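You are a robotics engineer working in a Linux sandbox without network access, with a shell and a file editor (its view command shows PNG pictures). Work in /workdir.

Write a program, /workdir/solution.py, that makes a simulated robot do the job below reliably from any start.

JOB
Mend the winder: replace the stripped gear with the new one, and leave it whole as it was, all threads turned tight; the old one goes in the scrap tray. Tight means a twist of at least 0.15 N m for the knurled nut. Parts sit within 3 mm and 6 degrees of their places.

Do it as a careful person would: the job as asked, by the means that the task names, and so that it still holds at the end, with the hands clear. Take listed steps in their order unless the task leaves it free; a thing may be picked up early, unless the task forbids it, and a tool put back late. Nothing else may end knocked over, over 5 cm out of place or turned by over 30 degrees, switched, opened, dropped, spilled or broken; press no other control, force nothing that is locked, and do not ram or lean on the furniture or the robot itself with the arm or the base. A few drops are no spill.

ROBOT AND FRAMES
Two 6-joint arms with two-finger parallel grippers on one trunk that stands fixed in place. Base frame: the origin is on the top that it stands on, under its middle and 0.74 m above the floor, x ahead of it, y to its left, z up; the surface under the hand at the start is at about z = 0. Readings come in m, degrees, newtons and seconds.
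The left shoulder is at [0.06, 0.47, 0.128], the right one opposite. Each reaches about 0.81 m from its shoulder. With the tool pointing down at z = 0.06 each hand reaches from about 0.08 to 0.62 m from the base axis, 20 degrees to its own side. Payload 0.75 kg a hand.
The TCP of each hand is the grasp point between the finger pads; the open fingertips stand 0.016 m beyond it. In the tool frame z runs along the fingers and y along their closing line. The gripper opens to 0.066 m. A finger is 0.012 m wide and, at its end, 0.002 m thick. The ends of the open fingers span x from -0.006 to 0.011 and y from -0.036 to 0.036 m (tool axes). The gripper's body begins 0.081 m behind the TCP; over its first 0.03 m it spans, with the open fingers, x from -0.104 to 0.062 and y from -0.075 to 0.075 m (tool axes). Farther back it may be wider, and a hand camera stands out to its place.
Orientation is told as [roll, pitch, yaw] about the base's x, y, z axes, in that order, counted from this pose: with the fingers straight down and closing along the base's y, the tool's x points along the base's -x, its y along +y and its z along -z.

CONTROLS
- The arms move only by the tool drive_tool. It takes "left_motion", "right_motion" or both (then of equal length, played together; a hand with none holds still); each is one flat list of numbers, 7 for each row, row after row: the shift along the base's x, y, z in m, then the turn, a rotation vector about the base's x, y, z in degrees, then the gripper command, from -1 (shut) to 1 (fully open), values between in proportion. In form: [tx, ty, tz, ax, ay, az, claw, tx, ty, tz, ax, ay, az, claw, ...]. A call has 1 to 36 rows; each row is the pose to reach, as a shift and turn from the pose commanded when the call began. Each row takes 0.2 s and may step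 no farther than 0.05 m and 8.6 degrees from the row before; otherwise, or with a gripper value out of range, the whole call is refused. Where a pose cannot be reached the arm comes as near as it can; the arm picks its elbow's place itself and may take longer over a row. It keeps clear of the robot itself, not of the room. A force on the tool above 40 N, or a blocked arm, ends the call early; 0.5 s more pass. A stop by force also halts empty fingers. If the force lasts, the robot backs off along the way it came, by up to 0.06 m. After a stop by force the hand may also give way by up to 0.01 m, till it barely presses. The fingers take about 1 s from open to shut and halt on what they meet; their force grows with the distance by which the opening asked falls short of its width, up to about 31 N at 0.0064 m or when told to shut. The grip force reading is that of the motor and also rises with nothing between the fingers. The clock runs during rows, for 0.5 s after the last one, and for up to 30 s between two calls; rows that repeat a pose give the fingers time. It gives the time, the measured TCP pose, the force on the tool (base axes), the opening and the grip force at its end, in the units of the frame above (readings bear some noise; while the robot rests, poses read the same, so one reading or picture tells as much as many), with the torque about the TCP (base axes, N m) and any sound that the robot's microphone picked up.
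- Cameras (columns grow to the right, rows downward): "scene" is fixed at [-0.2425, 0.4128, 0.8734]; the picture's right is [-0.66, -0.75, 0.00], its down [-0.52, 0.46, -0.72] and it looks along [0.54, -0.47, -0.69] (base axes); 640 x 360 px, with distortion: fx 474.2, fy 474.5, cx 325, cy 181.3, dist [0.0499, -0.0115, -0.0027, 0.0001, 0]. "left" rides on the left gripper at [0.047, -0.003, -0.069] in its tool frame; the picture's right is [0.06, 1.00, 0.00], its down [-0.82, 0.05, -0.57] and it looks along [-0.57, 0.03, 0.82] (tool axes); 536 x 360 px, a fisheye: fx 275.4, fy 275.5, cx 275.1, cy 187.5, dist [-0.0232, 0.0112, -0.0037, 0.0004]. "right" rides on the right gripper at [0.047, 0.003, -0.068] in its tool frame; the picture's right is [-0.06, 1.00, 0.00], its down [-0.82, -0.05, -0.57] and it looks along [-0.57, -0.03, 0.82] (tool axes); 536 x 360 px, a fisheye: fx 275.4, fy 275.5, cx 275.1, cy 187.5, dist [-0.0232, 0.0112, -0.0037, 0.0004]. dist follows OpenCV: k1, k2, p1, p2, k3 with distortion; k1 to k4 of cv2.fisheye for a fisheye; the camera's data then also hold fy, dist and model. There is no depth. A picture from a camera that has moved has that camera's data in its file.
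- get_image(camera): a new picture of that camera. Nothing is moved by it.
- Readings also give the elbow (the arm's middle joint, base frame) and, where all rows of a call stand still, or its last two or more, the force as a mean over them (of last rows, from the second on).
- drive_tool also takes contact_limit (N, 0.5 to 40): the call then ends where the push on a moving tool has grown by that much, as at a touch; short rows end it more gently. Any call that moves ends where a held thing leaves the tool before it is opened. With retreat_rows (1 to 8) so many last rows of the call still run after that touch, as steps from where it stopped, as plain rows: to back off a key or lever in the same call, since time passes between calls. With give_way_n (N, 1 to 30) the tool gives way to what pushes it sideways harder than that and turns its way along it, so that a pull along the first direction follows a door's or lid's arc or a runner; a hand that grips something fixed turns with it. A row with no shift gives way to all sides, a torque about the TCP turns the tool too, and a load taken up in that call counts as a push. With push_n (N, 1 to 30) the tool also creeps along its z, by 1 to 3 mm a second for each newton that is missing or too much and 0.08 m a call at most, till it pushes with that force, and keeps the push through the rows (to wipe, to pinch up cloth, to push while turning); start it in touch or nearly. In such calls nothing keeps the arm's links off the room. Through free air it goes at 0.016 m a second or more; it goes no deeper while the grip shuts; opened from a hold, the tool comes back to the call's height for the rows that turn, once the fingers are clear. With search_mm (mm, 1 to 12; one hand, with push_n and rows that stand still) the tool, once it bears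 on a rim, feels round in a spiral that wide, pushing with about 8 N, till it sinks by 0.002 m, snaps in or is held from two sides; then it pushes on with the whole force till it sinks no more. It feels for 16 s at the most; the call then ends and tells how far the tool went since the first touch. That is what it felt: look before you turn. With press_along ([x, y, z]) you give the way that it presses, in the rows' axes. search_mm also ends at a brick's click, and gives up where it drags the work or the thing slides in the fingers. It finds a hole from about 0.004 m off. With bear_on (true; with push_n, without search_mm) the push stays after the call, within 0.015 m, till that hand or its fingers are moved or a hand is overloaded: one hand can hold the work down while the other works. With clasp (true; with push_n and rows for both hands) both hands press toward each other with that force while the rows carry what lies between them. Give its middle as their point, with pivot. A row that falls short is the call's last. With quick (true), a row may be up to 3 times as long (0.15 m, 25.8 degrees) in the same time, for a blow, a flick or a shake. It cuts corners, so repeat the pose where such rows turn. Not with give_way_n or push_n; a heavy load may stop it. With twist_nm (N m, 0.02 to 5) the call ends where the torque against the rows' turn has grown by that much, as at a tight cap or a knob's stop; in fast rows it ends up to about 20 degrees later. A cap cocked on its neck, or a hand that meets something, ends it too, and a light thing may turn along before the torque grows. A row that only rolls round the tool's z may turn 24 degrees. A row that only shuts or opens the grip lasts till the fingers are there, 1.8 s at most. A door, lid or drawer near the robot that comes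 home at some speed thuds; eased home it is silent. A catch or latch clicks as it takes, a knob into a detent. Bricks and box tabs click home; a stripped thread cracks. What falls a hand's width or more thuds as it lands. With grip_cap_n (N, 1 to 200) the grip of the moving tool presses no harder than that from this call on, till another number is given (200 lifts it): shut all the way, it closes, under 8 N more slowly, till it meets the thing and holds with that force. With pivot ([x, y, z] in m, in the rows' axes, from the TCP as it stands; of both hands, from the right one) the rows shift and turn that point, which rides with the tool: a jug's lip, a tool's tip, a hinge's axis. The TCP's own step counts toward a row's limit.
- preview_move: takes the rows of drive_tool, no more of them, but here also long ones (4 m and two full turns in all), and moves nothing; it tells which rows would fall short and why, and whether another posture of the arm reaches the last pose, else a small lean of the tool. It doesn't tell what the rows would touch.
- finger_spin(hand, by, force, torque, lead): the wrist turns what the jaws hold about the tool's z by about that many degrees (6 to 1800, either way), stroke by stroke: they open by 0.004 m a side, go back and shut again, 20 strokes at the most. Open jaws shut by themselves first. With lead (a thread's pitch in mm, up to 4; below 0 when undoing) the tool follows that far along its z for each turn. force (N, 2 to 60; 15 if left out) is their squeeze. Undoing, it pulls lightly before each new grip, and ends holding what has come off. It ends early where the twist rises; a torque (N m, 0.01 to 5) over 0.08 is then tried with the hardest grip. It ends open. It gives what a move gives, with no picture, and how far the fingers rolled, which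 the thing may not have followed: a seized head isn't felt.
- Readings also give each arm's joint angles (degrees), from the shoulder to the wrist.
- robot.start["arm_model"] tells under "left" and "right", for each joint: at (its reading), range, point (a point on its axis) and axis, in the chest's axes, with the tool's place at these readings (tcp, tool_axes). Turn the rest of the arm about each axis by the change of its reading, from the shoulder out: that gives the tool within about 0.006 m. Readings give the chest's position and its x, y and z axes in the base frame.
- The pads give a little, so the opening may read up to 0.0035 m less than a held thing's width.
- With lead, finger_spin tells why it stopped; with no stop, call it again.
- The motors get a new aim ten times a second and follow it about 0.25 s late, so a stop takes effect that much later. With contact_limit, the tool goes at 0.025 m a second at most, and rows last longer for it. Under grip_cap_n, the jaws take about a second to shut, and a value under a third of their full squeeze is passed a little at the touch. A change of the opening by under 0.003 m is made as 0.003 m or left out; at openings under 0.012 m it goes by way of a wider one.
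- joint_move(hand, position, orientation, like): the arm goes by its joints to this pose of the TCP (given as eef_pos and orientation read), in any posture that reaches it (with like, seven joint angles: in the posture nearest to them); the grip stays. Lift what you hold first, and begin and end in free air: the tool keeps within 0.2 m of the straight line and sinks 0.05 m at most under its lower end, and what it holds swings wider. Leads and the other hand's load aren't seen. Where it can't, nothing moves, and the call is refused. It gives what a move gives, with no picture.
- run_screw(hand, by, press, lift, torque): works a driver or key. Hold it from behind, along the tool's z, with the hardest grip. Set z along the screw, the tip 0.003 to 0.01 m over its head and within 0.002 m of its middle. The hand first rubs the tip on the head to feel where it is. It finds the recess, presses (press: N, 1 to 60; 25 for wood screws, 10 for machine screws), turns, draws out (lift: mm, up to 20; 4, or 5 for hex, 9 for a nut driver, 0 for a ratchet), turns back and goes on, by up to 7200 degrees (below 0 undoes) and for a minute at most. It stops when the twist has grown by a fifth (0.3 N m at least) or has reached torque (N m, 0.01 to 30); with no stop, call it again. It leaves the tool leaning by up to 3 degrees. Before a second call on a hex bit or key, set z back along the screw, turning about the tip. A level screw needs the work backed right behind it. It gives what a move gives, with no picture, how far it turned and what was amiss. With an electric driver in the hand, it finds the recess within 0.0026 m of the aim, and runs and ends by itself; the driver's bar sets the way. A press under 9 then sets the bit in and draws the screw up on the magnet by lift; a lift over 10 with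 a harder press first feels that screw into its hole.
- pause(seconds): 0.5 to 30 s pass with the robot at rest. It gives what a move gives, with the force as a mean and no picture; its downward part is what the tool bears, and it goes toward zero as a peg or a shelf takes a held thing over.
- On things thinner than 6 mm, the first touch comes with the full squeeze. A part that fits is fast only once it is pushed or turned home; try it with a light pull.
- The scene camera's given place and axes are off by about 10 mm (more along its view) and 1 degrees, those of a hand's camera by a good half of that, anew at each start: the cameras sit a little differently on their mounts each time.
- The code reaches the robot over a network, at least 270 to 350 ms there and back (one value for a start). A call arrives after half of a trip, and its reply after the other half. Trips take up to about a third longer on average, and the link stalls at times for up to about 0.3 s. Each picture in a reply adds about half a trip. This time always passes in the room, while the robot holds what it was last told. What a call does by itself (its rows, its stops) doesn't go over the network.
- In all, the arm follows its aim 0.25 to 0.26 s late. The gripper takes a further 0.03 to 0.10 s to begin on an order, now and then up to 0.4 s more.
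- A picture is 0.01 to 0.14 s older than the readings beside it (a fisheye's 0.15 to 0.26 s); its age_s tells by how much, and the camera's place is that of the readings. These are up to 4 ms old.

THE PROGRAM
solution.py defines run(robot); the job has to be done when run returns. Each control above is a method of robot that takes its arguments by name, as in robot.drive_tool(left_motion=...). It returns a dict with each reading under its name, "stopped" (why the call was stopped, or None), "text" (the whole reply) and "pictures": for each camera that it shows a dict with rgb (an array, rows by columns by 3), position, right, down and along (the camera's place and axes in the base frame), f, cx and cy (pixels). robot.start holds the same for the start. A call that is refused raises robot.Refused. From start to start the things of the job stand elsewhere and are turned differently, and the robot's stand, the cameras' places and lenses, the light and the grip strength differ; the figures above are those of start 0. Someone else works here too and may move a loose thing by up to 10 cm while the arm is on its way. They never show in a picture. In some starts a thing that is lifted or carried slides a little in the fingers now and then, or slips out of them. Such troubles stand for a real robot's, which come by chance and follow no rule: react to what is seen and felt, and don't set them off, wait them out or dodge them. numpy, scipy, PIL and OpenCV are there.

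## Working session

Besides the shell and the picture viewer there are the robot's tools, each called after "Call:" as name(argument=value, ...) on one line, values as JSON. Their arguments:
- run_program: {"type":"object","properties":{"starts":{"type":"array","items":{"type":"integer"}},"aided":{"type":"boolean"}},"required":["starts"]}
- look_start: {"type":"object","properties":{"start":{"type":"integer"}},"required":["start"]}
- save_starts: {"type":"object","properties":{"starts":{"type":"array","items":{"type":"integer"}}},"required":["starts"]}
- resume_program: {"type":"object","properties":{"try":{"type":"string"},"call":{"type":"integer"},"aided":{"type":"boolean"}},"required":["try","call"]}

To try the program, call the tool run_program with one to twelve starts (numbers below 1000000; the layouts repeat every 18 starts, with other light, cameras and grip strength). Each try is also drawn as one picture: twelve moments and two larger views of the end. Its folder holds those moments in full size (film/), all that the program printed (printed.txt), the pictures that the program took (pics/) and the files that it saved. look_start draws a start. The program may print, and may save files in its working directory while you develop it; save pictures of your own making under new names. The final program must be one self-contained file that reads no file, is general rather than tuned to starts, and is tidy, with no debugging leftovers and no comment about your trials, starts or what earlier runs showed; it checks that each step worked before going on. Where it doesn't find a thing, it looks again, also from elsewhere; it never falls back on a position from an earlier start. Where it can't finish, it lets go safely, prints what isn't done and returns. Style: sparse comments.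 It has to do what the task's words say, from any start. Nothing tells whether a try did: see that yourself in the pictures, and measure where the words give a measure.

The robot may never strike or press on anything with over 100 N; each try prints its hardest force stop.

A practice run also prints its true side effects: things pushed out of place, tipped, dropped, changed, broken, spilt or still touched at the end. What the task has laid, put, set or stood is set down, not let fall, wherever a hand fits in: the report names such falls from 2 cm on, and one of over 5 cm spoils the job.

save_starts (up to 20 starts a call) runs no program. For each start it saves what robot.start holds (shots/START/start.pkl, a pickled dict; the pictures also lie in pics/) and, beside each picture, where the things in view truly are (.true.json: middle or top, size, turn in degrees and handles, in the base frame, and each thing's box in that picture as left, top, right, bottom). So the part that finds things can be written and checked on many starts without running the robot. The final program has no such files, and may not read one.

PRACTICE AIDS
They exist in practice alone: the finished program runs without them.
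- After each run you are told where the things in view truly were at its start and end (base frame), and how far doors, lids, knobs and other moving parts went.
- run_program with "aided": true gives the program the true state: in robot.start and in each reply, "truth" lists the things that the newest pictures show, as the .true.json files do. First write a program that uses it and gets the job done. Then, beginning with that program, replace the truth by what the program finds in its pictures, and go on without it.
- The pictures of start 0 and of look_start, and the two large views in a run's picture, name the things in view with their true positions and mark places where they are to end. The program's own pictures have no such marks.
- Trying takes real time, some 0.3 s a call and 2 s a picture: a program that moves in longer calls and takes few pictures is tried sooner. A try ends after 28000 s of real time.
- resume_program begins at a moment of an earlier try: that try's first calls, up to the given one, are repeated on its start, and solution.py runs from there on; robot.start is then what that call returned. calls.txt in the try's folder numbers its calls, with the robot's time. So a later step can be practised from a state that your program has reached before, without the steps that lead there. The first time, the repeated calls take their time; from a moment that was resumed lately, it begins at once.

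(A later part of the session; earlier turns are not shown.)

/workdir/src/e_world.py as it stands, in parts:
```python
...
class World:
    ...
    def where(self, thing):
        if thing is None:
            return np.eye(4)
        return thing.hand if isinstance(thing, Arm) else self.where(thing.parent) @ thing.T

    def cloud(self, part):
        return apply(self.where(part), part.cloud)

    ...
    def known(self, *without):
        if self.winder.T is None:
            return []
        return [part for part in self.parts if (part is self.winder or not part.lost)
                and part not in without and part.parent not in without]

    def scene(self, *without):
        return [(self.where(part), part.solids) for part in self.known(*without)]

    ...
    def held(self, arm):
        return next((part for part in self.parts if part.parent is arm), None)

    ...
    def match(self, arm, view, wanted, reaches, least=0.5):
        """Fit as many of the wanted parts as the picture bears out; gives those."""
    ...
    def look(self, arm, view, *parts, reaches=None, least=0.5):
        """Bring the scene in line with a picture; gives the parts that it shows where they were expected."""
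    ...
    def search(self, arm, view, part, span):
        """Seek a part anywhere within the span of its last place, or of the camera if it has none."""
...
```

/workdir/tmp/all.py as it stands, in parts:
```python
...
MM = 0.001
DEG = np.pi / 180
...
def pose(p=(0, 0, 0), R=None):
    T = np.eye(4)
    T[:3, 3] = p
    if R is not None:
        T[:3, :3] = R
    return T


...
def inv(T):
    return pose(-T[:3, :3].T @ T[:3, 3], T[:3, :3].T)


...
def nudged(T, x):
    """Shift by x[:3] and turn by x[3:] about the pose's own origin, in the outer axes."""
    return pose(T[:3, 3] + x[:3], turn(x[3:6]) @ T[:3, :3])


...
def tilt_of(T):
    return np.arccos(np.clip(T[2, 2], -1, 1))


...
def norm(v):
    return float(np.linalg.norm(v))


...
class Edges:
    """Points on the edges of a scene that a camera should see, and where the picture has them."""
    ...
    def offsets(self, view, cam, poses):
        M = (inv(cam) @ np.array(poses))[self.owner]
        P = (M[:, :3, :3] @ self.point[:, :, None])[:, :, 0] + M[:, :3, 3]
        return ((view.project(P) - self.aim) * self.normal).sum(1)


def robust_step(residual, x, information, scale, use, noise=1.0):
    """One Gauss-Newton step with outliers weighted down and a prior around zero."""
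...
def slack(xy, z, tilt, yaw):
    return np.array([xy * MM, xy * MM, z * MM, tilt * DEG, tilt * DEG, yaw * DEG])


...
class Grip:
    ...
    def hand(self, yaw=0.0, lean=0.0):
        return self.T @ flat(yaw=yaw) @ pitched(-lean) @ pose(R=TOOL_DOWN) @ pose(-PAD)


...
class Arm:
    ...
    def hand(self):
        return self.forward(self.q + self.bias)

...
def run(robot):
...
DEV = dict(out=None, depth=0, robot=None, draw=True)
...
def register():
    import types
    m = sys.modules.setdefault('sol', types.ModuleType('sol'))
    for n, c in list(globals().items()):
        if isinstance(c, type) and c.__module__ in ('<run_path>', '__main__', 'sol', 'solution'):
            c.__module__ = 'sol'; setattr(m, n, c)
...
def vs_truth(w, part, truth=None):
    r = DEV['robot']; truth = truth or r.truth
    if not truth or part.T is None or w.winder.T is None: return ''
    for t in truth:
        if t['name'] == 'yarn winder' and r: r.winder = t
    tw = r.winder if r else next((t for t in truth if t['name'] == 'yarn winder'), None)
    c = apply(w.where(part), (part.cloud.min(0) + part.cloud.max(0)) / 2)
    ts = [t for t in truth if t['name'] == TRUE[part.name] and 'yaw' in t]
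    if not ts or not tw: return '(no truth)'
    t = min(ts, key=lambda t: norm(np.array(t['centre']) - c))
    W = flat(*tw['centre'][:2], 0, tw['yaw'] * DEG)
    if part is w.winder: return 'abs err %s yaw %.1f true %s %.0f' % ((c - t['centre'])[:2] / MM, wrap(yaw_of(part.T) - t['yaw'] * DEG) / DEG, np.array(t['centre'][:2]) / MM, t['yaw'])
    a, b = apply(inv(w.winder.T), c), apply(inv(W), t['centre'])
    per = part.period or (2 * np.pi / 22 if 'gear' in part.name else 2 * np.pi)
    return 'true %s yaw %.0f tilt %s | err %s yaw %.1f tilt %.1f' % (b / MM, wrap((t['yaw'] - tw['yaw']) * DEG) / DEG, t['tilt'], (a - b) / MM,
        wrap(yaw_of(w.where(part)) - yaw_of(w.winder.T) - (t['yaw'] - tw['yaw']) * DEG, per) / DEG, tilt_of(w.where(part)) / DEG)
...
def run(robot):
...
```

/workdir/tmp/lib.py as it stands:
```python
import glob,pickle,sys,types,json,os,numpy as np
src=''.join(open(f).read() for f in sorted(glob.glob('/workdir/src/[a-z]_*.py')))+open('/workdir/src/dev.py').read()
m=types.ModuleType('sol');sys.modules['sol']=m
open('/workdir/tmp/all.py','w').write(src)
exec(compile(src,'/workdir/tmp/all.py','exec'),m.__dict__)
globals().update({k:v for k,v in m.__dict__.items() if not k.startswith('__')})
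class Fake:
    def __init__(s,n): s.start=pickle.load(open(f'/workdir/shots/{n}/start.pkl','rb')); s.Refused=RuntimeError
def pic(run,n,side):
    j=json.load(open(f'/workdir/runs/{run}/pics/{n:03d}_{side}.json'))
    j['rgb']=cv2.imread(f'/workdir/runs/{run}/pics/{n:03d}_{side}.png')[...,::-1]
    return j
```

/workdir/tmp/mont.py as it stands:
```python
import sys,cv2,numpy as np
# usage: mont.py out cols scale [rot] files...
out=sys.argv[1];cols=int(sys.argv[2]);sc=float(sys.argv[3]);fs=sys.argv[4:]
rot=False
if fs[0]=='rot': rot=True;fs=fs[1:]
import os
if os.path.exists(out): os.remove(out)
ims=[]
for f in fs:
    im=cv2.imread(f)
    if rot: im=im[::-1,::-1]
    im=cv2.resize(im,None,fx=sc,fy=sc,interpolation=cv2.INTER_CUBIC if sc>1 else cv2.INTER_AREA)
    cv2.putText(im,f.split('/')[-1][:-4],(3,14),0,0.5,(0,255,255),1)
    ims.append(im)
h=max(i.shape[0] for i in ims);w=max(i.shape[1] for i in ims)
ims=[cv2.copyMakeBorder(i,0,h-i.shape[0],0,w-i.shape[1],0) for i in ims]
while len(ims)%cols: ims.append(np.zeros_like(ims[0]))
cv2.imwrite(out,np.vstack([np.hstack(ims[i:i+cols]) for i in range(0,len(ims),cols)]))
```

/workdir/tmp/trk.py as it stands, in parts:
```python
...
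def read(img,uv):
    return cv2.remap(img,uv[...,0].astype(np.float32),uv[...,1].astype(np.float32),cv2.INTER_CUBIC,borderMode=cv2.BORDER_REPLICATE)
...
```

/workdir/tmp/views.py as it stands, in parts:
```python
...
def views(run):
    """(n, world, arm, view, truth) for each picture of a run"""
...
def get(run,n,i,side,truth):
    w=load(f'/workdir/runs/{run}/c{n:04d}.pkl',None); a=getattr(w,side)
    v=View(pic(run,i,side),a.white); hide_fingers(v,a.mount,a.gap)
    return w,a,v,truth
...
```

View /workdir/tmp/a.png

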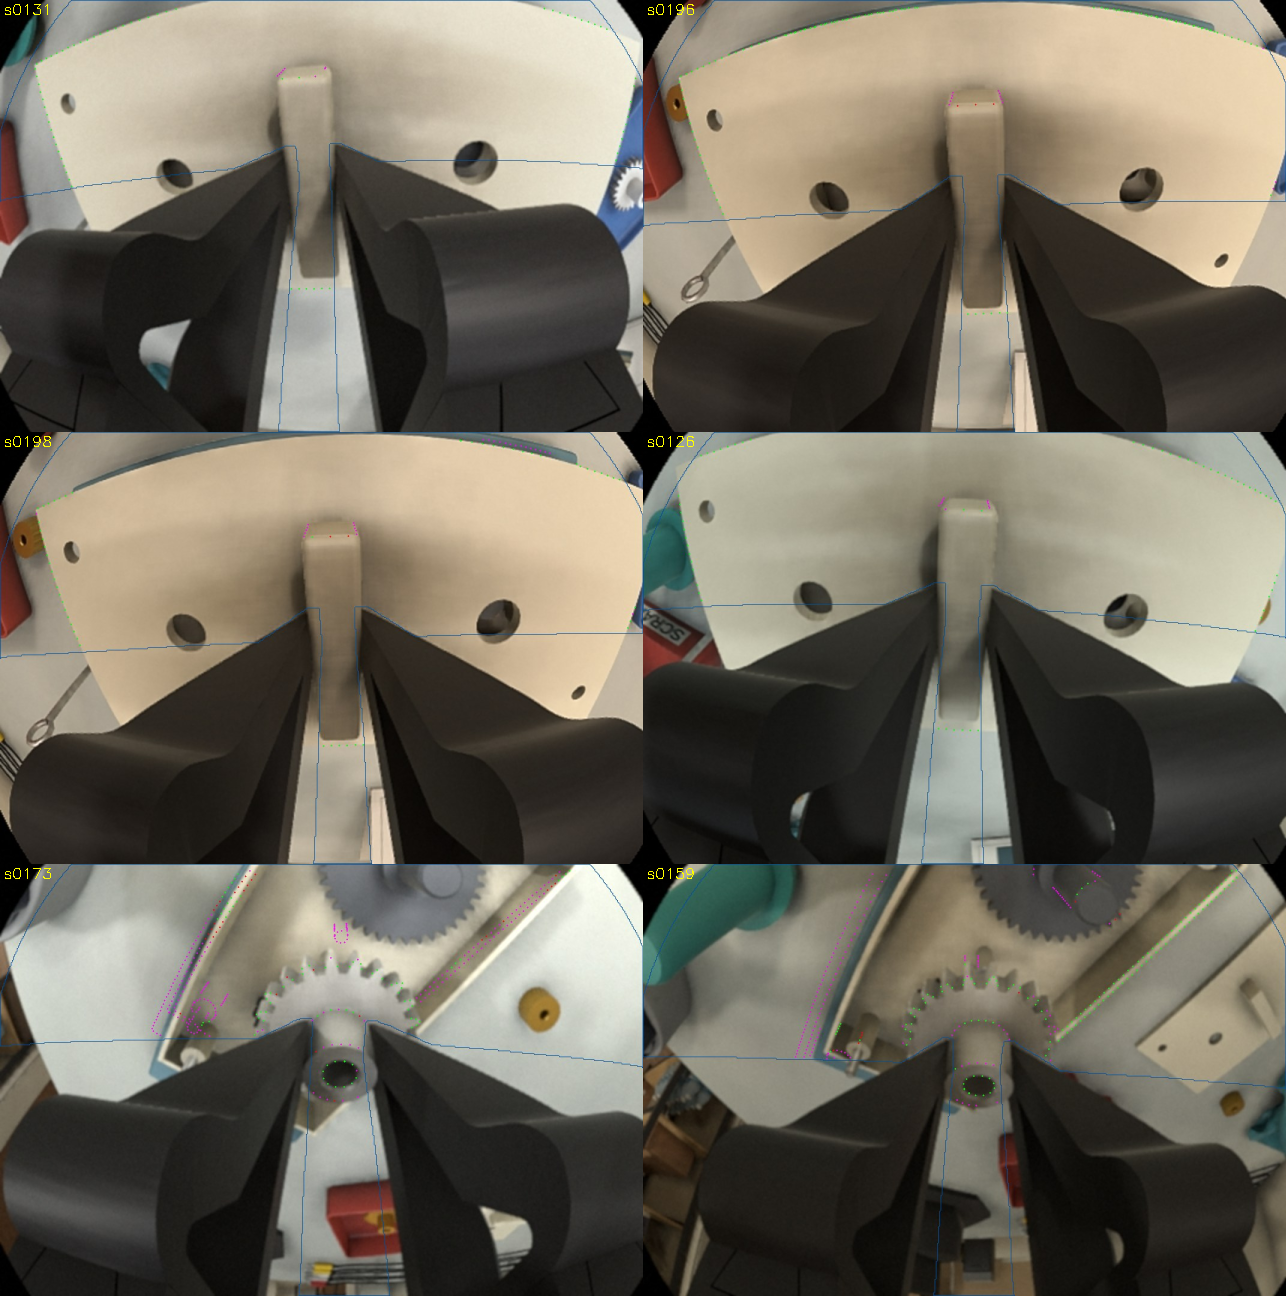

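```bash
cd /workdir; cat > tmp/seg.py <<'E'
"""seg.py BATCH 'put_on right cover' [starts]: compact log of each such call"""
import sys,glob,re
b,key=sys.argv[1:3]
for f in sorted(glob.glob(f'/workdir/runs/{b}_start*/dev.txt'),key=lambda f:int(re.search(r'start(\d+)',f)[1])):
    s=re.search(r'start(\d+)',f)[1]
    if sys.argv[3:] and s not in sys.argv[3:]: continue
    L=open(f).read().split('\n')
    for i,l in enumerate(L):
        m=re.match(r' *(\d+) +\d+( +)'+key,l)
        if not m: continue
        out=[];d=len(m[2])
        for l in L[i+1:]:
            mm=re.match(r' *(\d+) +\d+( +)(.*)',l)
            if mm:
                t=mm[3]
                if 'RAISED' in t: out.append('RAISED '+t[10:60]);break
                if len(mm[2])<=d: break
                if t.startswith('look'):
                    w=re.search(r'\] winder ([\d.]+)',t);out.append('|%s w%s'%(mm[1],w[1][1:] if w else '-'))
                elif t.startswith('lower'): out.append('LOWER(%s z%s F%s)'%(re.search(r'-> (\w)',t)[1],re.search(r'hand \[ *\S+ +\S+ +([\d.]+)',t)[1],re.search(r'Fz (\S+)',t)[1]))
                elif t.startswith('align'): out.append('al%.1f'%(1e3*float(re.search(r'-> (\S+)',t)[1])))
                elif t.startswith('!!'): out.append('!!'+('snap' if 'snap' in t else t[-50:]))
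                elif t.startswith('tighten'): break
            else:
                m2=re.search(r'true \[(.*?)\] yaw (\S+) tilt (\S+) \| err \[(.*?)\] yaw (\S+)',l)
                if m2: out.append('t%s/%s e%s'%(','.join('%.1f'%float(x) for x in m2[1].split()),m2[2],','.join('%.1f'%float(x) for x in m2[4].split())))
        print(s,' '.join(out))
E
python tmp/seg.py 017 'put_on \w+ cover' | cut -c1-700
```

```text
36 |193 w.58 t-13.6,-1.0,101.0/0 e-1.6,0.6,1.0 |195 w.00 t-13.0,-0.1,91.0/0 e-1.3,0.5,0.6 al0.9 LOWER(T z97. F0.0) |198 w.93 t-13.0,-0.1,83.0/0 e-0.9,0.0,1.8 al1.2 LOWER(T z88.1 F-0.2) |202 w.90 t-13.6,-1.0,73.0/0 e-1.1,0.5,0.5 al1.0 LOWER(T z80.2 F-0.1) LOWER(F z69. F12.4) |207 w.84 t-13.6,-1.0,55.0/0 e-1.1,0.4,-0.4 |210 w.89 t-13.6,-1.0,55.0/0 e-1.1,0.6,1.0
38 |196 w.00 t-16.1,-0.2,97.0/0 e1.8,0.2,-0.7 |198 w.98 t-15.6,0.7,91.0/0 e1.5,-0.3,0.5 al1.1 LOWER(T z102.8 F-0.2) |202 w.97 t-17.0,0.3,84.0/0 e2.8,-0.0,0.0 al0.8 LOWER(T z94.3 F0.2) |205 w.91 t-16.1,-0.2,75.0/0 e1.3,0.3,0.3 al0.3 LOWER(T z87.6 F-1.5) LOWER(F z75.5 F8.1) |209 w.86 t-16.1,-0.2,55.0/0 e2.6,-0.2,-0.1 |212 w.90 t-16.1,-0.2,55.0/0 e1.0,-0.2,1.0
39 |190 w.99 t-16.1,3.4,103.0/0 e0.5,-1.3,1.0 |192 w.99 t-13.9,-1.0,90.0/0 e0.5,-0.7,-0.0 al2.7 |194 w.98 t-15.2,0.7,90.0/0 e-0.1,-0.8,0.8 al0.9 LOWER(T z94.7 F-0.4) |197 w.98 t-14.3,0.3,82.0/0 e-0.2,0.1,1.1 al0.9 LOWER(T z86.4 F-0.3) |200 w.93 t-14.3,0.3,73.0/-1 e-0.1,-0.3,0.0 al1.2 LOWER(T z78. F-0.1) LOWER(F z68.6 F14.6) |206 w.95 t-15.2,0.7,55.0/0 e-0.2,-0.7,0.2 |209 w.92 t-15.2,0.7,55.0/0 e0.2,-0.7,0.9
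40 |197 w.00 t-14.8,-0.4,102.0/0 e0.2,0.1,0.8 |199 w.00 t-15.3,0.4,91.0/-1 e2.1,-0.1,0.4 al1.8 LOWER(T z95.6 F-0.6) |203 w.99 t-16.1,-0.1,83.0/0 e2.2,0.2,0.5 al1.0 LOWER(T z87.3 F1.0) |207 w.95 t-17.0,-0.6,74.0/0 e3.8,0.8,0.8 al1.7 LOWER(T z78.5 F11.2) LOWER(F z68.3 F9.5) |212 w.90 t-16.1,-0.1,55.0/0 e3.5,0.0,0.0 |215 w.90 t-16.1,-0.1,55.0/0 e1.1,0.0,1.0
41 |228 w.00 t-16.6,1.1,104.0/0 e1.3,-0.5,0.0 |230 w.00 t-15.7,1.6,92.0/0 e1.1,-0.4,0.4 al1.4 LOWER(T z98.3 F0.0) |234 w.00 t-16.6,1.1,84.0/0 e2.4,-0.7,-0.1 al0.9 LOWER(T z90.1 F-0.0) |237 w.92 t-16.1,0.2,75.0/0 e2.9,-0.0,-0.5 al1.7 LOWER(T z80.2 F0.8) LOWER(F z70. F7.2) |243 w.95 t-16.6,1.1,55.0/0 e2.1,-0.9,-0.1 |246 w.92 t-16.6,1.1,55.0/0 e1.5,-0.8,1.1
42 |196 w.00 t-15.0,0.8,100.0/-1 e1.6,-1.9,0.1 |198 w.07 t-16.9,1.9,92.0/-1 e1.6,-1.9,0.2 RAISED put_on the winder is not where it should be
43 |198 w.00 t-15.1,2.5,103.0/-1 e1.9,0.4,0.9 |200 w.00 t-15.8,-1.0,89.0/0 e1.8,0.4,1.3 al1.6 LOWER(T z94.9 F-0.0) |204 w.98 t-16.5,0.9,83.0/0 e1.9,0.1,1.3 al1.1 LOWER(T z87.4 F1.3) |208 w.92 t-16.2,-0.1,74.0/-1 e1.7,0.5,1.0 al0.7 LOWER(T z76.5 F-0.7) LOWER(F z68.1 F6.3) |212 w.91 t-15.8,-1.0,55.0/0 e0.8,0.0,0.3 |215 w.90 t-15.8,-1.0,55.0/0 e0.8,0.3,1.1
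48 |245 w.98 t-13.6,-1.0,102.0/0 e0.7,-0.2,1.0 |247 w.95 t-16.6,-0.2,92.0/0 e0.6,-0.6,0.3 al1.3 LOWER(T z95.3 F-0.4) |251 w.96 t-14.7,1.0,83.0/0 e0.7,-0.8,0.2 al1.1 LOWER(T z85.7 F-0.2) |255 w.93 t-15.6,1.5,73.0/0 e0.9,-1.2,-0.6 al1.4 LOWER(T z76.8 F0.2) LOWER(F z66.6 F11.2) |261 w.86 t-16.1,0.6,55.0/0 e0.7,-0.7,-0.1 |264 w.87 t-16.1,0.6,55.0/0 e0.9,-0.6,0.7
51 |214 w.00 t-16.7,-4.0,103.0/1 e1.5,0.8,0.6 |216 w.00 t-14.8,-1.7,92.0/1 e2.5,1.0,-0.1 al2.8 |218 w.00 t-17.6,-1.9,92.0/1 e3.2,0.9,-0.2 al1.3 LOWER(F z102.1 F8.3) |223 w.00 t-17.7,-0.5,93.0/1 e2.8,0.6,0.0 al0.4 LOWER(T z98.1 F-1.4) |226 w.99 t-16.9,-1.2,84.0/0 e2.3,0.5,0.0 al0.7 LOWER(T z89.5 F-0.2) |229 w.95 t-16.3,-0.4,75.0/1 e2.1,0.4,0.4 al1.0 LOWER(T z81.8 F-0.6) LOWER(F z69. F12.0) |234 w.95 t-16.3,-0.4,55.0/0 e2.4,0.1,0.0 |237 w.95 t-16.3,-0.4,55.0/0 e1.3,0.2,0.8
53 |214 w.00 t-13.6,-3.1,102.0/0 e-2.2,1.2,-0.8 |216 w.00 t-12.5,-1.2,93.0/0 e-0.6,0.9,0.8 al2.2 LOWER(T z96.5 F-0.0) |220 w.00 t-15.3,-0.6,84.0/0 e0.8,0.4,0.1 al0.5 LOWER(T z88.5 F-0.2) |223 w.94 t-15.3,-0.6,74.0/0 e0.6,0.7,0.3 al0.4 LOWER(T z79.9 F0.1) LOWER(F z69.1 F11.3) |228 w.88 t-13.9,-0.9,55.0/0 e-0.2,0.4,0.1 |231 w.87 t-13.9,-0.9,55.0/0 e-1.0,0.5,1.0
```

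```bash
cd /workdir; python tmp/seg.py 017 'put_on \w+ \w+ nut' | sed -E 's/w\.00/w1/g; s/\/-?[0-9]+ e/ e/g' | cut -c1-520
```

```text
36 |222 w.86 t-105.3,31.6,81.0 e-0.6,1.1,0.3 |224 w.88 t-105.6,33.0,71.0 e-1.0,0.5,0.0 al0.7 LOWER(T z74.8 F3.4) LOWER(F z74.7 F10.4) |229 w.83 t-104.7,32.4,62.0 e-0.7,0.8,0.1
36 |268 w.89 t76.7,-33.8,81.0 e-0.1,0.6,3.1 |270 w.91 t77.3,-33.0,69.0 e-0.1,0.5,3.2 al0.6 LOWER(T z78.3 F7.6) LOWER(F z78.3 F11.8) |274 w.59 t78.1,-33.5,62.0 e-0.8,-0.1,2.8
38 |225 w.89 t-105.1,33.1,82.0 e0.1,-2.0,3.7 |227 w.83 t-104.6,34.0,67.0 e-0.4,-1.5,3.9 al1.1 LOWER(F z79.2 F11.1) |232 w.79 t-103.8,33.5,67.0 e-1.1,-0.8,4.2 al1.0 LOWER(F z79.5 F9.7) |236 w.73 t-105.1,33.1,66.0 e0.3,-0.4,3.6 al1.4 LOWER(F z79.2 F11.2) |241 w.72 t-103.8,33.5,66.0 e-0.8,-1.1,3.1 al1.8 LOWER(F z79.6 F8.5) |245 w.74 t-104.3,32.6,66.0 e-0.3,-0.1,2.6 al2.0 LOWER(T z78.7 F4.4) LOWER(F z78.7 F9.4) |250 w.80 t-105.6,32.2,62.0 e0.3,0.4,2.2
38 |288 w.99 t75.4,-35.4,83.0 e0.3,1.3,1.4 |290 w.94 t77.2,-34.2,70.0 e0.2,1.0,2.1 al0.6 LOWER(T z77.2 F5.0) LOWER(F z77.1 F11.5) |294 w.82 t77.7,-33.3,62.0 e-0.6,0.4,2.1
39 |220 w.87 t-107.3,37.9,79.0 e0.4,-0.5,-0.1 |222 w.90 t-105.0,33.4,69.0 e0.5,-1.0,-0.1 al2.1 LOWER(F z80.3 F12.5) |227 w.91 t-106.8,36.5,76.0 e-0.6,0.5,-0.5 al4.8 |229 w.87 t-103.2,32.5,73.0 e-0.3,0.9,-0.5 al2.7 |231 w.87 t-105.4,32.5,73.0 e-0.7,1.4,-0.7 al1.1 LOWER(T z75.3 F0.9) LOWER(F z74.2 F9.3) |237 w.82 t-105.4,32.5,62.0 e0.7,1.1,-1.3
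39 |274 w.94 t78.0,-34.1,80.0 e0.5,0.7,0.5 |276 w.81 t75.3,-32.8,70.0 e0.4,0.4,1.3 al1.4 LOWER(T z76.3 F4.2) LOWER(F z76.3 F10.3) |281 w.65 t77.1,-33.7,62.0 e-0.0,-0.0,1.2
40 |227 w.87 t-107.2,31.6,83.0 e0.4,-0.3,-0.7 |229 w.81 t-106.0,33.5,71.0 e0.5,-0.5,-0.3 al0.7 LOWER(T z77.1 F0.3) LOWER(F z75.1 F9.6) |234 w.67 t-104.6,33.1,62.0 e-0.4,-1.1,-0.9
40 !!e tool; the commanded pose is now the measured one RAISED travel stopped in row 13 (right hand): the held th
40 |309 w.84 t77.4,-31.7,85.0 e0.2,-0.5,-2.2 |311 w.88 t76.2,-33.6,74.0 e0.4,0.7,-2.1 al0.6 LOWER(T z75.1 F0.7) LOWER(F z72.7 F9.3) |316 w.84 t76.2,-33.6,62.0 e0.8,0.3,-1.2
41 |258 w.80 t-104.4,33.6,83.0 e0.5,-0.6,0.9 |260 w.93 t-107.0,32.2,69.0 e1.7,0.3,0.7 al1.2 LOWER(T z74.3 F6.5) LOWER(F z74.2 F6.3) |266 w.95 t-105.3,33.1,62.0 e1.1,-0.5,0.5
41 |307 w.85 t72.8,-30.4,84.0 e-0.0,-1.9,-1.0 |309 w.87 t76.0,-32.1,72.0 e0.4,-1.3,-0.9 al0.8 LOWER(T z74.8 F2.6) LOWER(F z72.9 F10.4) |314 w.74 t77.3,-32.5,62.0 e0.1,-1.7,-1.4
43 |226 w.95 t-101.9,38.6,77.0 e0.4,0.5,-0.3 |228 w.96 t-106.9,32.3,73.0 e1.1,1.1,-0.8 al0.6 LOWER(F z80.3 F9.0) |233 w.96 t-107.8,31.9,69.0 e0.2,1.3,-0.8 al2.3 LOWER(F z80.5 F11.4) |241 w.96 t-107.8,31.9,69.0 e0.3,1.4,-0.6 al2.1 LOWER(F z80.8 F8.8) |247 w.98 t-106.5,31.4,70.0 e0.3,1.4,-0.6 al1.0 LOWER(F z80.6 F8.8) |251 w.96 t-105.6,31.8,72.0 e-0.0,1.2,-0.8 al0.4 LOWER(F z80.6 F14.1) |256 w1 t-106.9,32.3,71.0 e0.4,0.7,-0.5 al0.6 LOWER(F z80.6 F13.8) RAISED put_on the crank nut does not go on
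43 |280 w.90 t-103.4,37.0,84.0 e-0.4,-0.1,0.7 |282 w.82 t-106.3,33.6,70.0 e0.4,0.3,0.1 al1.2 LOWER(F z81.3 F9.1) |287 w.86 t-107.3,33.2,68.0 e0.6,0.1,0.5 al1.5 LOWER(F z77.9 F9.6) |294 w.84 t-106.3,33.6,69.0 e-0.5,-0.3,-0.6 |294 w.84 t-106.3,33.6,69.0 e0.4,-0.5,1.2 RAISED align the work has shifted
43 |314 w.81 t-104.9,35.3,88.0 e-0.4,-0.8,-1.6 |316 w.85 t-106.2,35.8,73.0 e0.3,0.1,0.1 al3.1 |318 w.84 t-106.0,32.7,72.0 e0.3,0.3,-0.1 al0.6 LOWER(F z79.7 F10.9) |324 w.85 t-105.0,33.1,68.0 e-0.3,-0.1,-0.1 al2.0 LOWER(F z79.9 F8.2) |331 w.85 t-106.3,33.6,68.0 e0.3,-0.5,0.5 al1.5 LOWER(F z79.6 F11.1) |338 w.85 t-106.3,33.6,70.0 e0.2,-0.6,0.2 al0.6 LOWER(F z79.7 F11.9) |344 w.83 t-107.3,33.2,68.0 e0.6,-0.2,0.8 al1.4 LOWER(F z79.8 F8.8) |350 w.84 t-107.3,33.2,70.0 e0.5,-0.0,0.4 al0.8 LOWER(F z80. F11.5) RAISED put_on
43 |374 w.89 t-109.5,38.8,79.0 e0.4,0.5,-0.7 |376 w.84 t-106.0,32.7,73.0 e-0.3,0.8,-0.9 al0.5 LOWER(F z79.4 F10.6) |382 w.82 t-106.0,32.7,68.0 e0.3,0.6,-0.8 al2.2 LOWER(T z73.4 F8.4) LOWER(F z73.4 F8.5) |393 w.82 t-105.0,33.1,62.0 e0.3,0.6,-0.0
43 |471 w.86 t75.0,-33.4,84.0 e1.0,1.0,-1.3 |473 w.87 t76.3,-33.9,72.0 e0.8,0.5,-1.9 al0.8 LOWER(T z76.2 F0.8) LOWER(F z73.7 F10.4) |478 w.82 t76.3,-33.9,62.0 e0.7,1.2,-2.1
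48 |276 w.83 t-107.2,30.4,81.0 e0.9,-1.1,0.7 |278 w.81 t-105.9,34.3,70.0 e0.3,-1.0,0.8 al0.6 LOWER(T z76. F3.5) LOWER(F z76. F9.9) |282 w.77 t-105.6,33.0,62.0 e0.9,-0.4,0.8
48 |320 w.98 t75.1,-32.7,83.0 e0.7,-0.4,-1.2 |322 w.91 t77.8,-32.1,71.0 e0.4,-0.2,-0.4 al1.4 LOWER(T z74.1 F0.9) LOWER(F z72.6 F7.3) |328 w.86 t77.3,-33.0,62.0 e0.0,-1.1,-0.9
51 |249 w.83 t-108.4,29.3,86.0 e0.3,-0.0,0.1 |251 w.83 t-106.4,31.5,71.0 e-0.3,0.6,0.0 al1.1 LOWER(T z74.5 F4.2) LOWER(F z74.5 F10.8) |258 w.82 t-105.0,31.6,63.0 e0.3,0.8,0.1
51 |309 w.86 t74.3,-28.8,82.0 e0.9,-0.8,-0.7 |311 w.84 t76.0,-33.0,72.0 e0.1,-0.6,-0.6 al1.1 LOWER(T z75.8 F1.9) LOWER(F z74.8 F11.9) |317 w.81 t78.1,-32.1,62.0 e-0.3,-0.8,-0.4
53 |244 w.84 t-108.4,35.5,82.0 e0.6,0.2,-0.7 |246 w.84 t-106.7,33.0,72.0 e0.5,0.8,-1.2 al0.8 LOWER(T z75.1 F0.8) LOWER(F z75. F10.2) |251 w.84 t-105.3,32.7,62.0 e0.5,0.2,-0.8
53 |288 w.89 t76.2,-30.7,82.0 e-1.4,0.1,3.3 |290 w.89 t76.7,-31.5,68.0 e-1.5,-0.4,3.7 al2.1 LOWER(F z78.8 F8.6) |295 w.88 t76.5,-32.9,65.0 e-0.8,0.5,3.5 al2.0 LOWER(F z79.1 F8.1) |299 w.84 t76.2,-34.3,65.0 e-0.9,0.6,3.8 al2.3 LOWER(F z85.4 F13.9) |303 w.89 t77.8,-33.1,68.0 e-0.7,0.2,3.7 al0.3 LOWER(F z78.3 F10.7) |307 w.88 t77.9,-32.4,66.0 e-2.1,0.3,3.3 al1.8 LOWER(F z78.4 F12.0) |312 w.84 t77.9,-32.4,66.0 e-2.1,-0.0,4.2 al1.3 LOWER(F z78.5 F10.7) RAISED put_on the cone nut does not go on
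53 |335 w.90 t79.1,-34.0,79.0 e-0.5,1.7,3.8 |337 w.89 t77.1,-33.0,68.0 e-0.4,1.2,3.9 al1.2 LOWER(F z77.8 F11.2) |342 w.86 t76.9,-32.2,66.0 e-0.9,-0.1,4.4 al1.2 LOWER(F z78. F10.4) |346 w.84 t78.0,-31.7,66.0 e-1.8,-1.2,4.1 al1.0 LOWER(F z78.3 F10.3) |349 w.85 t78.1,-33.8,68.0 e-1.1,1.2,4.3 al0.6 LOWER(F z78.3 F12.8) |353 w.84 t77.1,-33.7,65.0 e-1.1,1.4,3.6 al1.8 LOWER(F z78.1 F13.4) |358 w.86 t77.7,-32.3,65.0 e-1.7,-0.1,4.0 al1.7 LOWER(F z77.9 F8.2) RAISED put_on the cone nut does not go on
53 |381 w.93 t82.8,-37.1,79.0 e-1.1,0.9,4.3 |383 w.84 t79.7,-33.3,69.0 e-0.9,-0.5,4.4 al2.2 LOWER(F z78.8 F12.4) |388 w.86 t77.4,-31.6,65.0 e-1.4,-1.0,4.3 al1.6 LOWER(F z78.7 F10.9) |392 w.87 t77.3,-33.0,66.0 e-1.4,-0.4,4.0 al1.4 LOWER(F z78.3 F13.0) |397 w.88 t78.1,-32.4,67.0 e-1.9,-0.3,4.3 al0.8 LOWER(F z78.4 F11.0) |400 w.90 t77.3,-33.0,66.0 e-1.3,0.6,3.5 al1.4 LOWER(F z78.1 F8.1) |404 w.85 t76.4,-33.0,66.0 e-0.5,0.6,4.2 al1.5 LOWER(F z78.6 F10.0) RAISED put_on the cone nut does not go on
53 |426 w.91 t81.6,-36.8,80.0 e-0.7,1.1,4.1 |428 w.84 t78.2,-34.5,68.0 e-1.0,0.7,4.2 al0.8 LOWER(F z78. F12.7) |432 w.92 t78.1,-32.4,66.0 e-1.9,0.2,3.7 al1.4 LOWER(F z77.9 F11.6) |436 w.92 t77.4,-33.1,66.0 e-1.0,0.8,3.8 al1.2 LOWER(F z77.2 F11.9) |440 w.84 t78.1,-33.9,68.0 e-1.5,0.4,3.9 al0.5 LOWER(F z78. F11.8) |444 w.91 t77.2,-33.9,66.0 e-1.2,1.6,3.6 al1.5 LOWER(F z77.3 F13.6) |449 w.86 t77.8,-32.5,66.0 e-1.3,-0.5,4.0 al0.9 LOWER(F z77.5 F10.6) RAISED put_on the cone nut does not go on
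53 |470 w.93 t82.7,-36.1,80.0 e-1.4,0.8,4.7 |472 w.84 t78.5,-33.2,68.0 e-1.9,-0.1,4.0 al0.6 LOWER(F z78.1 F11.3) |475 w.88 t77.6,-31.9,65.0 e-1.7,-0.4,4.4 al1.6 LOWER(F z78.1 F13.5) |480 w.85 t77.7,-33.3,67.0 e-1.3,0.6,3.6 al0.7 LOWER(F z78. F10.8) |483 w.84 t77.7,-33.3,66.0 e-1.4,-0.0,3.7 al1.1 LOWER(F z77.8 F10.2) |486 w.81 t77.7,-33.3,66.0 e-1.9,-0.3,4.6 al1.3 LOWER(F z77.9 F10.2) |490 w.82 t76.9,-32.6,67.0 e-0.9,0.1,3.9 al1.0 LOWER(F z78.2 F12.0) RAISED put_on the cone nut does not go on
53 |513 w.88 t81.2,-35.4,79.0 e-0.9,1.4,4.5 |515 w.82 t78.4,-34.0,69.0 e-0.6,0.3,4.5 al1.5 LOWER(F z78.8 F14.1) |520 w.84 t77.5,-31.3,66.0 e-1.5,-1.1,4.3 al1.3 LOWER(F z78.9 F10.0) |524 w.83 t77.6,-32.7,66.0 e-1.2,-0.8,4.1 al1.1 LOWER(F z78.9 F9.8) |527 w.82 t78.2,-31.9,65.0 e-1.9,-1.2,4.6 al1.1 LOWER(F z79. F11.2) |530 w.78 t77.6,-32.7,66.0 e-1.7,-0.2,4.6 al1.2 LOWER(F z79. F10.5) |534 w.81 t77.5,-31.3,69.0 e-1.3,-1.1,4.5 al1.5 LOWER(F z79.1 F8.9) RAISED put_on the cone nut does not go on
53 |556 w.87 t84.7,-35.2,80.0 e-1.8,-0.5,4.7 |558 w.83 t78.3,-33.4,68.0 e-2.4,-0.8,4.7 al1.7 LOWER(F z78.2 F8.9) |562 w.85 t77.4,-32.1,66.0 e-1.5,-0.2,3.5 al1.5 LOWER(F z78. F8.1) |566 w.88 t76.8,-32.8,66.0 e-1.3,0.6,3.8 al1.8 LOWER(F z78.1 F8.4) |570 w.87 t78.2,-32.7,67.0 e-1.8,-0.0,4.6 al0.6 LOWER(F z77.8 F9.3) |573 w.91 t77.3,-31.5,69.0 e-0.9,0.3,3.8 al2.1 LOWER(F z78.2 F10.5) |577 w.84 t77.4,-32.9,66.0 e-1.0,0.2,4.0 al0.9 LOWER(F z77.5 F11.2) RAISED put_on the cone nut does not go on
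53 |600 w.90 t81.9,-35.4,80.0 e-0.7,0.0,3.7 |602 w.89 t77.4,-32.9,67.0 e-1.0,-0.3,4.5 al0.6 LOWER(F z78.3 F8.5) |605 w.88 t78.0,-31.5,66.0 e-2.1,-0.7,4.1 al1.4 LOWER(F z78.4 F10.0) |609 w.82 t78.1,-32.9,67.0 e-1.5,0.0,3.9 al0.4 LOWER(F z78.1 F10.9) |612 w.76 t77.5,-33.7,66.0 e-0.8,0.3,3.7 al0.9 LOWER(F z79. F10.8) |615 w.74 t77.5,-33.7,67.0 e-0.8,0.2,4.6 al0.6 LOWER(F z79. F8.5) |618 w.77 t76.6,-32.5,66.0 e-0.4,0.0,4.1 al1.1 LOWER(F z78.7 F10.7) RAISED put_on the cone nut does not go on
53 |641 w.84 t82.9,-37.5,78.0 e-0.7,0.1,4.5 |643 w.83 t78.8,-33.0,69.0 e-0.5,-0.5,4.4 al1.8 LOWER(F z79.7 F11.3) |647 w.81 t77.4,-33.1,66.0 e-0.6,0.5,3.6 al1.0 LOWER(F z79.3 F14.2) |651 w.75 t77.4,-33.1,67.0 e-0.6,-0.3,3.9 al0.5 LOWER(F z79.6 F10.0) |654 w.80 t76.6,-32.5,65.0 e0.2,-0.2,4.6 al0.9 LOWER(F z79.2 F14.7) |658 w.75 t76.8,-33.9,66.0 e0.6,0.9,4.4 al0.7 LOWER(F z79.7 F10.2) |661 w.72 t76.8,-33.9,65.0 e0.6,0.2,4.6 al1.3 LOWER(F z79.4 F13.8) RAISED put_on the cone nut does not go on
53 |683 w.87 t80.5,-35.6,78.0 e1.1,1.0,4.1 |685 w.82 t76.0,-33.2,66.0 e1.2,0.6,4.3 al0.7 LOWER(F z77.3 F9.8) |688 w.85 t78.0,-31.7,66.0 e-1.0,-0.6,3.7 al1.1 LOWER(F z77.2 F9.3) |691 w.83 t78.0,-31.7,67.0 e-0.7,-0.9,3.3 al0.8 LOWER(F z77.2 F10.0) |694 w.83 t76.8,-33.3,66.0 e0.3,-0.3,4.2 al0.8 LOWER(F z77.5 F9.7) |698 w.84 t76.8,-33.3,68.0 e0.5,0.1,4.0 al0.4 LOWER(F z77.2 F10.4) |701 w.84 t76.8,-33.3,65.0 e0.4,1.0,3.6 al1.6 LOWER(F z77.5 F12.3) RAISED put_on the cone nut does not go on
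53 !!e tool; the commanded pose is now the measured one RAISED travel stopped in row 6 (right hand): the held thi
```

```bash
cd /workdir; python tmp/mont.py tmp/a.png 2 0.6 runs/017_start53/s0288.jpg runs/017_start53/s0295.jpg runs/017_start38/s0227.jpg runs/017_start36/s0270.jpg runs/017_start43/s0228.jpg runs/017_start43/s0233.jpg; grep -l search_mm runs/*/calls.txt | head
```

```text
(no output)
```

View /workdir/tmp/a.png

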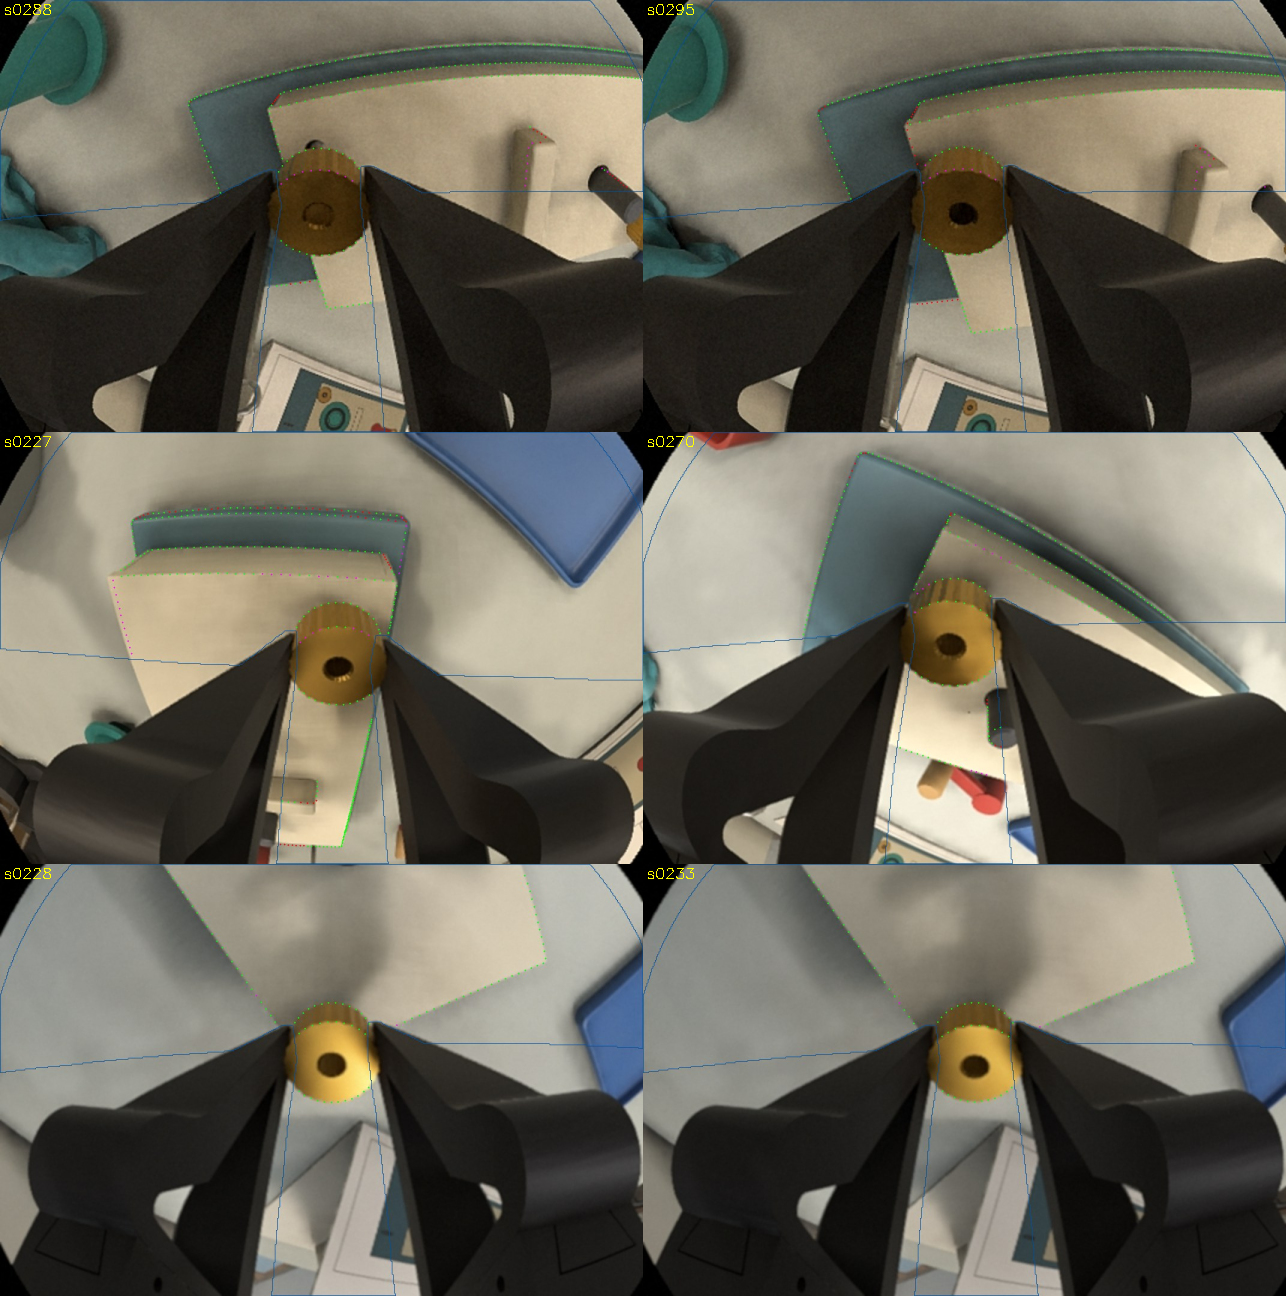

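```bash
cd /workdir; cat > tmp/zerr.py <<'E'
from views import *
import re
class R0: n=0;clock=0;truth=None;winder=None
DEV['robot']=R0
def free_fit(v,cam,scene,wanted,sig,about):
    """camera shifted/turned freely about a point"""
    x=np.zeros(6);info=np.diag(1/sig**2);P=pose(about)
    c=lambda y:nudged(P,y)@inv(P)@cam
    for reach in (5,3,2.5,2.5):
        e=Edges(v,c(x),scene,wanted,reach)
        x,H=robust_step(lambda y:e.offsets(v,c(y),[T for T,_ in scene]),x,info,.25*reach,e.found)
    r=e.offsets(v,c(x),[T for T,_ in scene])[e.found]
    return x,np.sqrt(np.diag(np.linalg.inv(H))),len(r),np.median(abs(r))
if __name__=='__main__':
  for arg in sys.argv[1:]:
    run,*ns=arg.split(':');V=views(run)
    for n in map(int,ns):
        w,a,v,truth=get(*V[n]);R0.truth=truth;p=w.held(a) or min(w.nuts,key=lambda p:norm(w.where(p)[:3,3]-a.hand[:3,3]))
        T0=p.T.copy();w.look(a,v,p);known=w.known();sc=w.scene();cam=a.hand@a.mount;c=w.cloud(p).mean(0)
        x,s,k,m=free_fit(v,cam,sc,[i for i,q in enumerate(known) if q is w.winder or q.parent is w.winder and q is not p and not q.cog],slack(10,10,3,3),c)
        y,t,l,mm=free_fit(v,cam,sc,[known.index(p)],slack(10,10,.01,.01),c)
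        print(run[9:],n,vs_truth(w,p,truth).split('|')[1][:22],'inhand',(inv(a.hand)@w.where(p))[:3,3]/MM,'tilt %.1f'%((180-tilt_of(inv(a.hand)@w.where(p))/DEG)),'| W',x/U,'sz %.1f'%(s[2]/MM),k,'%.2f'%m,'| nut',-y[:3]/MM,'sz %.1f'%(t[2]/MM),l,'%.2f'%mm)
E
PYTHONPATH=$PYTHONPATH:tmp python tmp/zerr.py 017_start53:244:246:288:290:295:335:337 017_start38:225:227:288:290 017_start36:222:224:268:270 017_start43:226:228:280:282:471:473 017_start40:227:229:309:311 017_start41:258:260:307:309
```

```text
53 244  err [ 0.6  0.2 -0.7]  inhand [-1.2  0.2 21. ] tilt 1.0 | W [-0.1  0.2 -0.5 -0.2 -0.1  0. ] sz 0.4 246 0.23 | nut [-0. -0. -0.] sz 0.5 28 0.19
53 246  err [ 0.5  0.8 -1.2]  inhand [-1.1  0.2 20.9] tilt 1.0 | W [-0.   0.  -0.2 -0.1 -0.   0. ] sz 0.3 236 0.18 | nut [-0.  0.  0.] sz 0.5 32 0.20
53 288  err [-1.4  0.1  3.3]  inhand [-1.4 -0.2 20.4] tilt 0.6 | W [ 0.7  0.  -0.  -0.1  0.5  0.1] sz 0.3 302 0.17 | nut [ 0.  0. -0.] sz 0.4 26 0.26
53 290  err [-1.5 -0.4  3.7]  inhand [-1.3 -0.1 20.3] tilt 0.5 | W [ 0.3 -0.   0.3 -0.1  0.4  0.1] sz 0.3 279 0.35 | nut [-0. -0.  0.] sz 0.4 25 0.28
53 295  err [-0.8  0.5  3.5]  inhand [-1.1 -0.1 20.4] tilt 0.5 | W [ 1.1 -0.6 -0.1  0.5  0.9  0.2] sz 0.3 264 0.34 | nut [ 0. -0. -0.] sz 0.4 25 0.31
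53 335  err [-0.5  1.7  3.8]  inhand [ 0.4 -0.2 19.2] tilt 1.8 | W [-0.2  0.2  0.1 -0.2 -0.1 -0. ] sz 0.3 296 0.34 | nut [-0. -0.  0.] sz 0.4 25 0.23
53 337  err [-0.4  1.2  3.9]  inhand [ 0.4 -0.2 19.1] tilt 2.0 | W [-0.2  0.1  0.1 -0.1 -0.1 -0. ] sz 0.2 288 0.34 | nut [ 0. -0.  0.] sz 0.4 26 0.20
38 225  err [ 0.1 -2.   3.7]  inhand [ 2.4  0.7 20.5] tilt 0.6 | W [-0.4 -0.3  0.6  0.4 -0.3  0. ] sz 0.3 306 0.18 | nut [ 0. -0. -0.] sz 0.4 29 0.20
38 227  err [-0.4 -1.5  3.9]  inhand [ 2.5  0.7 20.4] tilt 0.7 | W [ 0.1 -0.4 -0.   0.7  0.1  0.1] sz 0.3 310 0.18 | nut [-0.  0.  0.] sz 0.4 32 0.22
38 288  err [0.3 1.3 1.4] yaw inhand [ 0.8  0.1 20.2] tilt 0.7 | W [ 0.1 -0.   0.1  0.   0.1  0. ] sz 0.2 342 0.39 | nut [ 0.  0. -0.] sz 0.4 26 0.23
38 290  err [0.2 1.  2.1] yaw inhand [ 1.  0. 20.] tilt 0.5 | W [ 0.2 -0.2  0.1  0.2  0.2  0. ] sz 0.2 244 0.38 | nut [ 0.1  0.  -0.1] sz 0.4 24 0.32
36 222  err [-0.6  1.1  0.3]  inhand [ 1.   0.3 20. ] tilt 0.5 | W [-0.   0.2 -0.5 -0.2 -0.1 -0. ] sz 0.3 290 0.30 | nut [ 0. -0. -0.] sz 0.4 30 0.29
36 224  err [-1.   0.5  0. ]  inhand [ 1.1  0.3 19.9] tilt 0.6 | W [-0.   0.  -0.1 -0.  -0.   0. ] sz 0.2 289 0.32 | nut [0. 0. 0.] sz 0.4 29 0.21
36 268  err [-0.1  0.6  3.1]  inhand [-0.7  0.1 20.6] tilt 1.1 | W [ 0.1  0.1  0.1 -0.1  0.1  0. ] sz 0.3 221 0.36 | nut [ 0.  0. -0.] sz 0.4 30 0.21
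36 270  err [-0.1  0.5  3.2]  inhand [-0.6 -0.  20.6] tilt 1.4 | W [ 0.   0.   0.1 -0.1  0.   0. ] sz 0.2 199 0.44 | nut [-0.  0. -0.] sz 0.4 31 0.29
43 226  err [ 0.4  0.5 -0.3]  inhand [ 0.1  0.1 19.3] tilt 0.5 | W [-0.2  0.1  0.4 -0.4 -0.2 -0.2] sz 0.9 57 0.04 | nut [ 0.  0. -0.] sz 0.4 32 0.29
43 228  err [ 1.1  1.1 -0.8]  inhand [ 0.1  0.1 19.2] tilt 0.4 | W [-0.2  0.1  0.3 -0.4 -0.2 -0.2] sz 0.7 55 0.05 | nut [-0. -0.  0.] sz 0.4 36 0.32
43 280  err [-0.4 -0.1  0.7]  inhand [-0.2  0.2 19.7] tilt 0.7 | W [-0.   0.   0.  -0.1 -0.  -0. ] sz 0.2 102 0.11 | nut [-0. -0.  0.] sz 0.4 26 0.30
43 282  err [0.4 0.3 0.1] yaw inhand [-0.3  0.2 19.9] tilt 0.8 | W [ 0. -0.  0.  0.  0.  0.] sz 0.3 63 0.15 | nut [ 0.  0. -0.] sz 0.4 27 0.21
43 471  err [ 1.   1.  -1.3]  inhand [ 0.5  0.1 20.5] tilt 0.5 | W [ 0.3 -0.3 -0.2  0.4  0.4  0.1] sz 0.3 288 0.25 | nut [ 0.  0. -0.] sz 0.5 26 0.24
43 473  err [ 0.8  0.5 -1.9]  inhand [ 0.6  0.  20.5] tilt 0.5 | W [ 0.1 -0.1 -0.1  0.1  0.1  0. ] sz 0.3 282 0.25 | nut [ 0.  0. -0.] sz 0.5 23 0.18
40 227  err [ 0.4 -0.3 -0.7]  inhand [ 0.   0.1 20.3] tilt 0.7 | W [-0.   0.1 -0.  -0.1  0.   0. ] sz 0.2 98 0.19 | nut [ 0.   0.  -0.1] sz 0.5 25 0.17
40 229  err [ 0.5 -0.5 -0.3]  inhand [-0.1  0.1 20.4] tilt 0.7 | W [-0.1  0.   0.4  0.3 -0.4 -0.1] sz 0.5 65 0.21 | nut [ 0. -0. -0.] sz 0.4 27 0.21
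40 309  err [ 0.2 -0.5 -2.2]  inhand [-0.6  0.1 19.5] tilt 3.1 | W [ 0.1 -0.1  0.1  0.   0.1  0. ] sz 0.3 249 0.49 | nut [-0. -0.  0.] sz 0.4 28 0.29
40 311  err [ 0.4  0.7 -2.1]  inhand [-0.6  0.1 19.4] tilt 3.0 | W [ 0.5 -0.3  0.7  0.1  0.8  0.1] sz 0.3 188 0.32 | nut [-0.  0. -0.] sz 0.4 26 0.25
41 258  err [ 0.5 -0.6  0.9]  inhand [ 0.4 -0.5 18.8] tilt 0.9 | W [-0.2 -0.8 -0.   0.7 -0.  -0.1] sz 0.4 126 0.25 | nut [-0.  0.  0.] sz 0.4 30 0.31
41 260  err [1.7 0.3 0.7] yaw inhand [ 0.3 -0.5 18.9] tilt 1.1 | W [ 0.2 -0.6 -0.2  0.9  0.2 -0.2] sz 0.3 115 0.42 | nut [ 0. -0. -0.] sz 0.4 27 0.35
41 307  err [-0.  -1.9 -1. ]  inhand [ 0.6 -0.1 19. ] tilt 0.5 | W [-0.3 -0.  -0.1  0.2 -0.4 -0.1] sz 0.3 204 0.19 | nut [ 0.  0. -0.] sz 0.4 26 0.19
41 309  err [ 0.4 -1.3 -0.9]  inhand [ 0.7 -0.1 18.8] tilt 0.6 | W [-0.1  0.  -0.   0.  -0.2 -0.1] sz 0.2 202 0.18 | nut [-0. -0.  0.] sz 0.4 26 0.15
```

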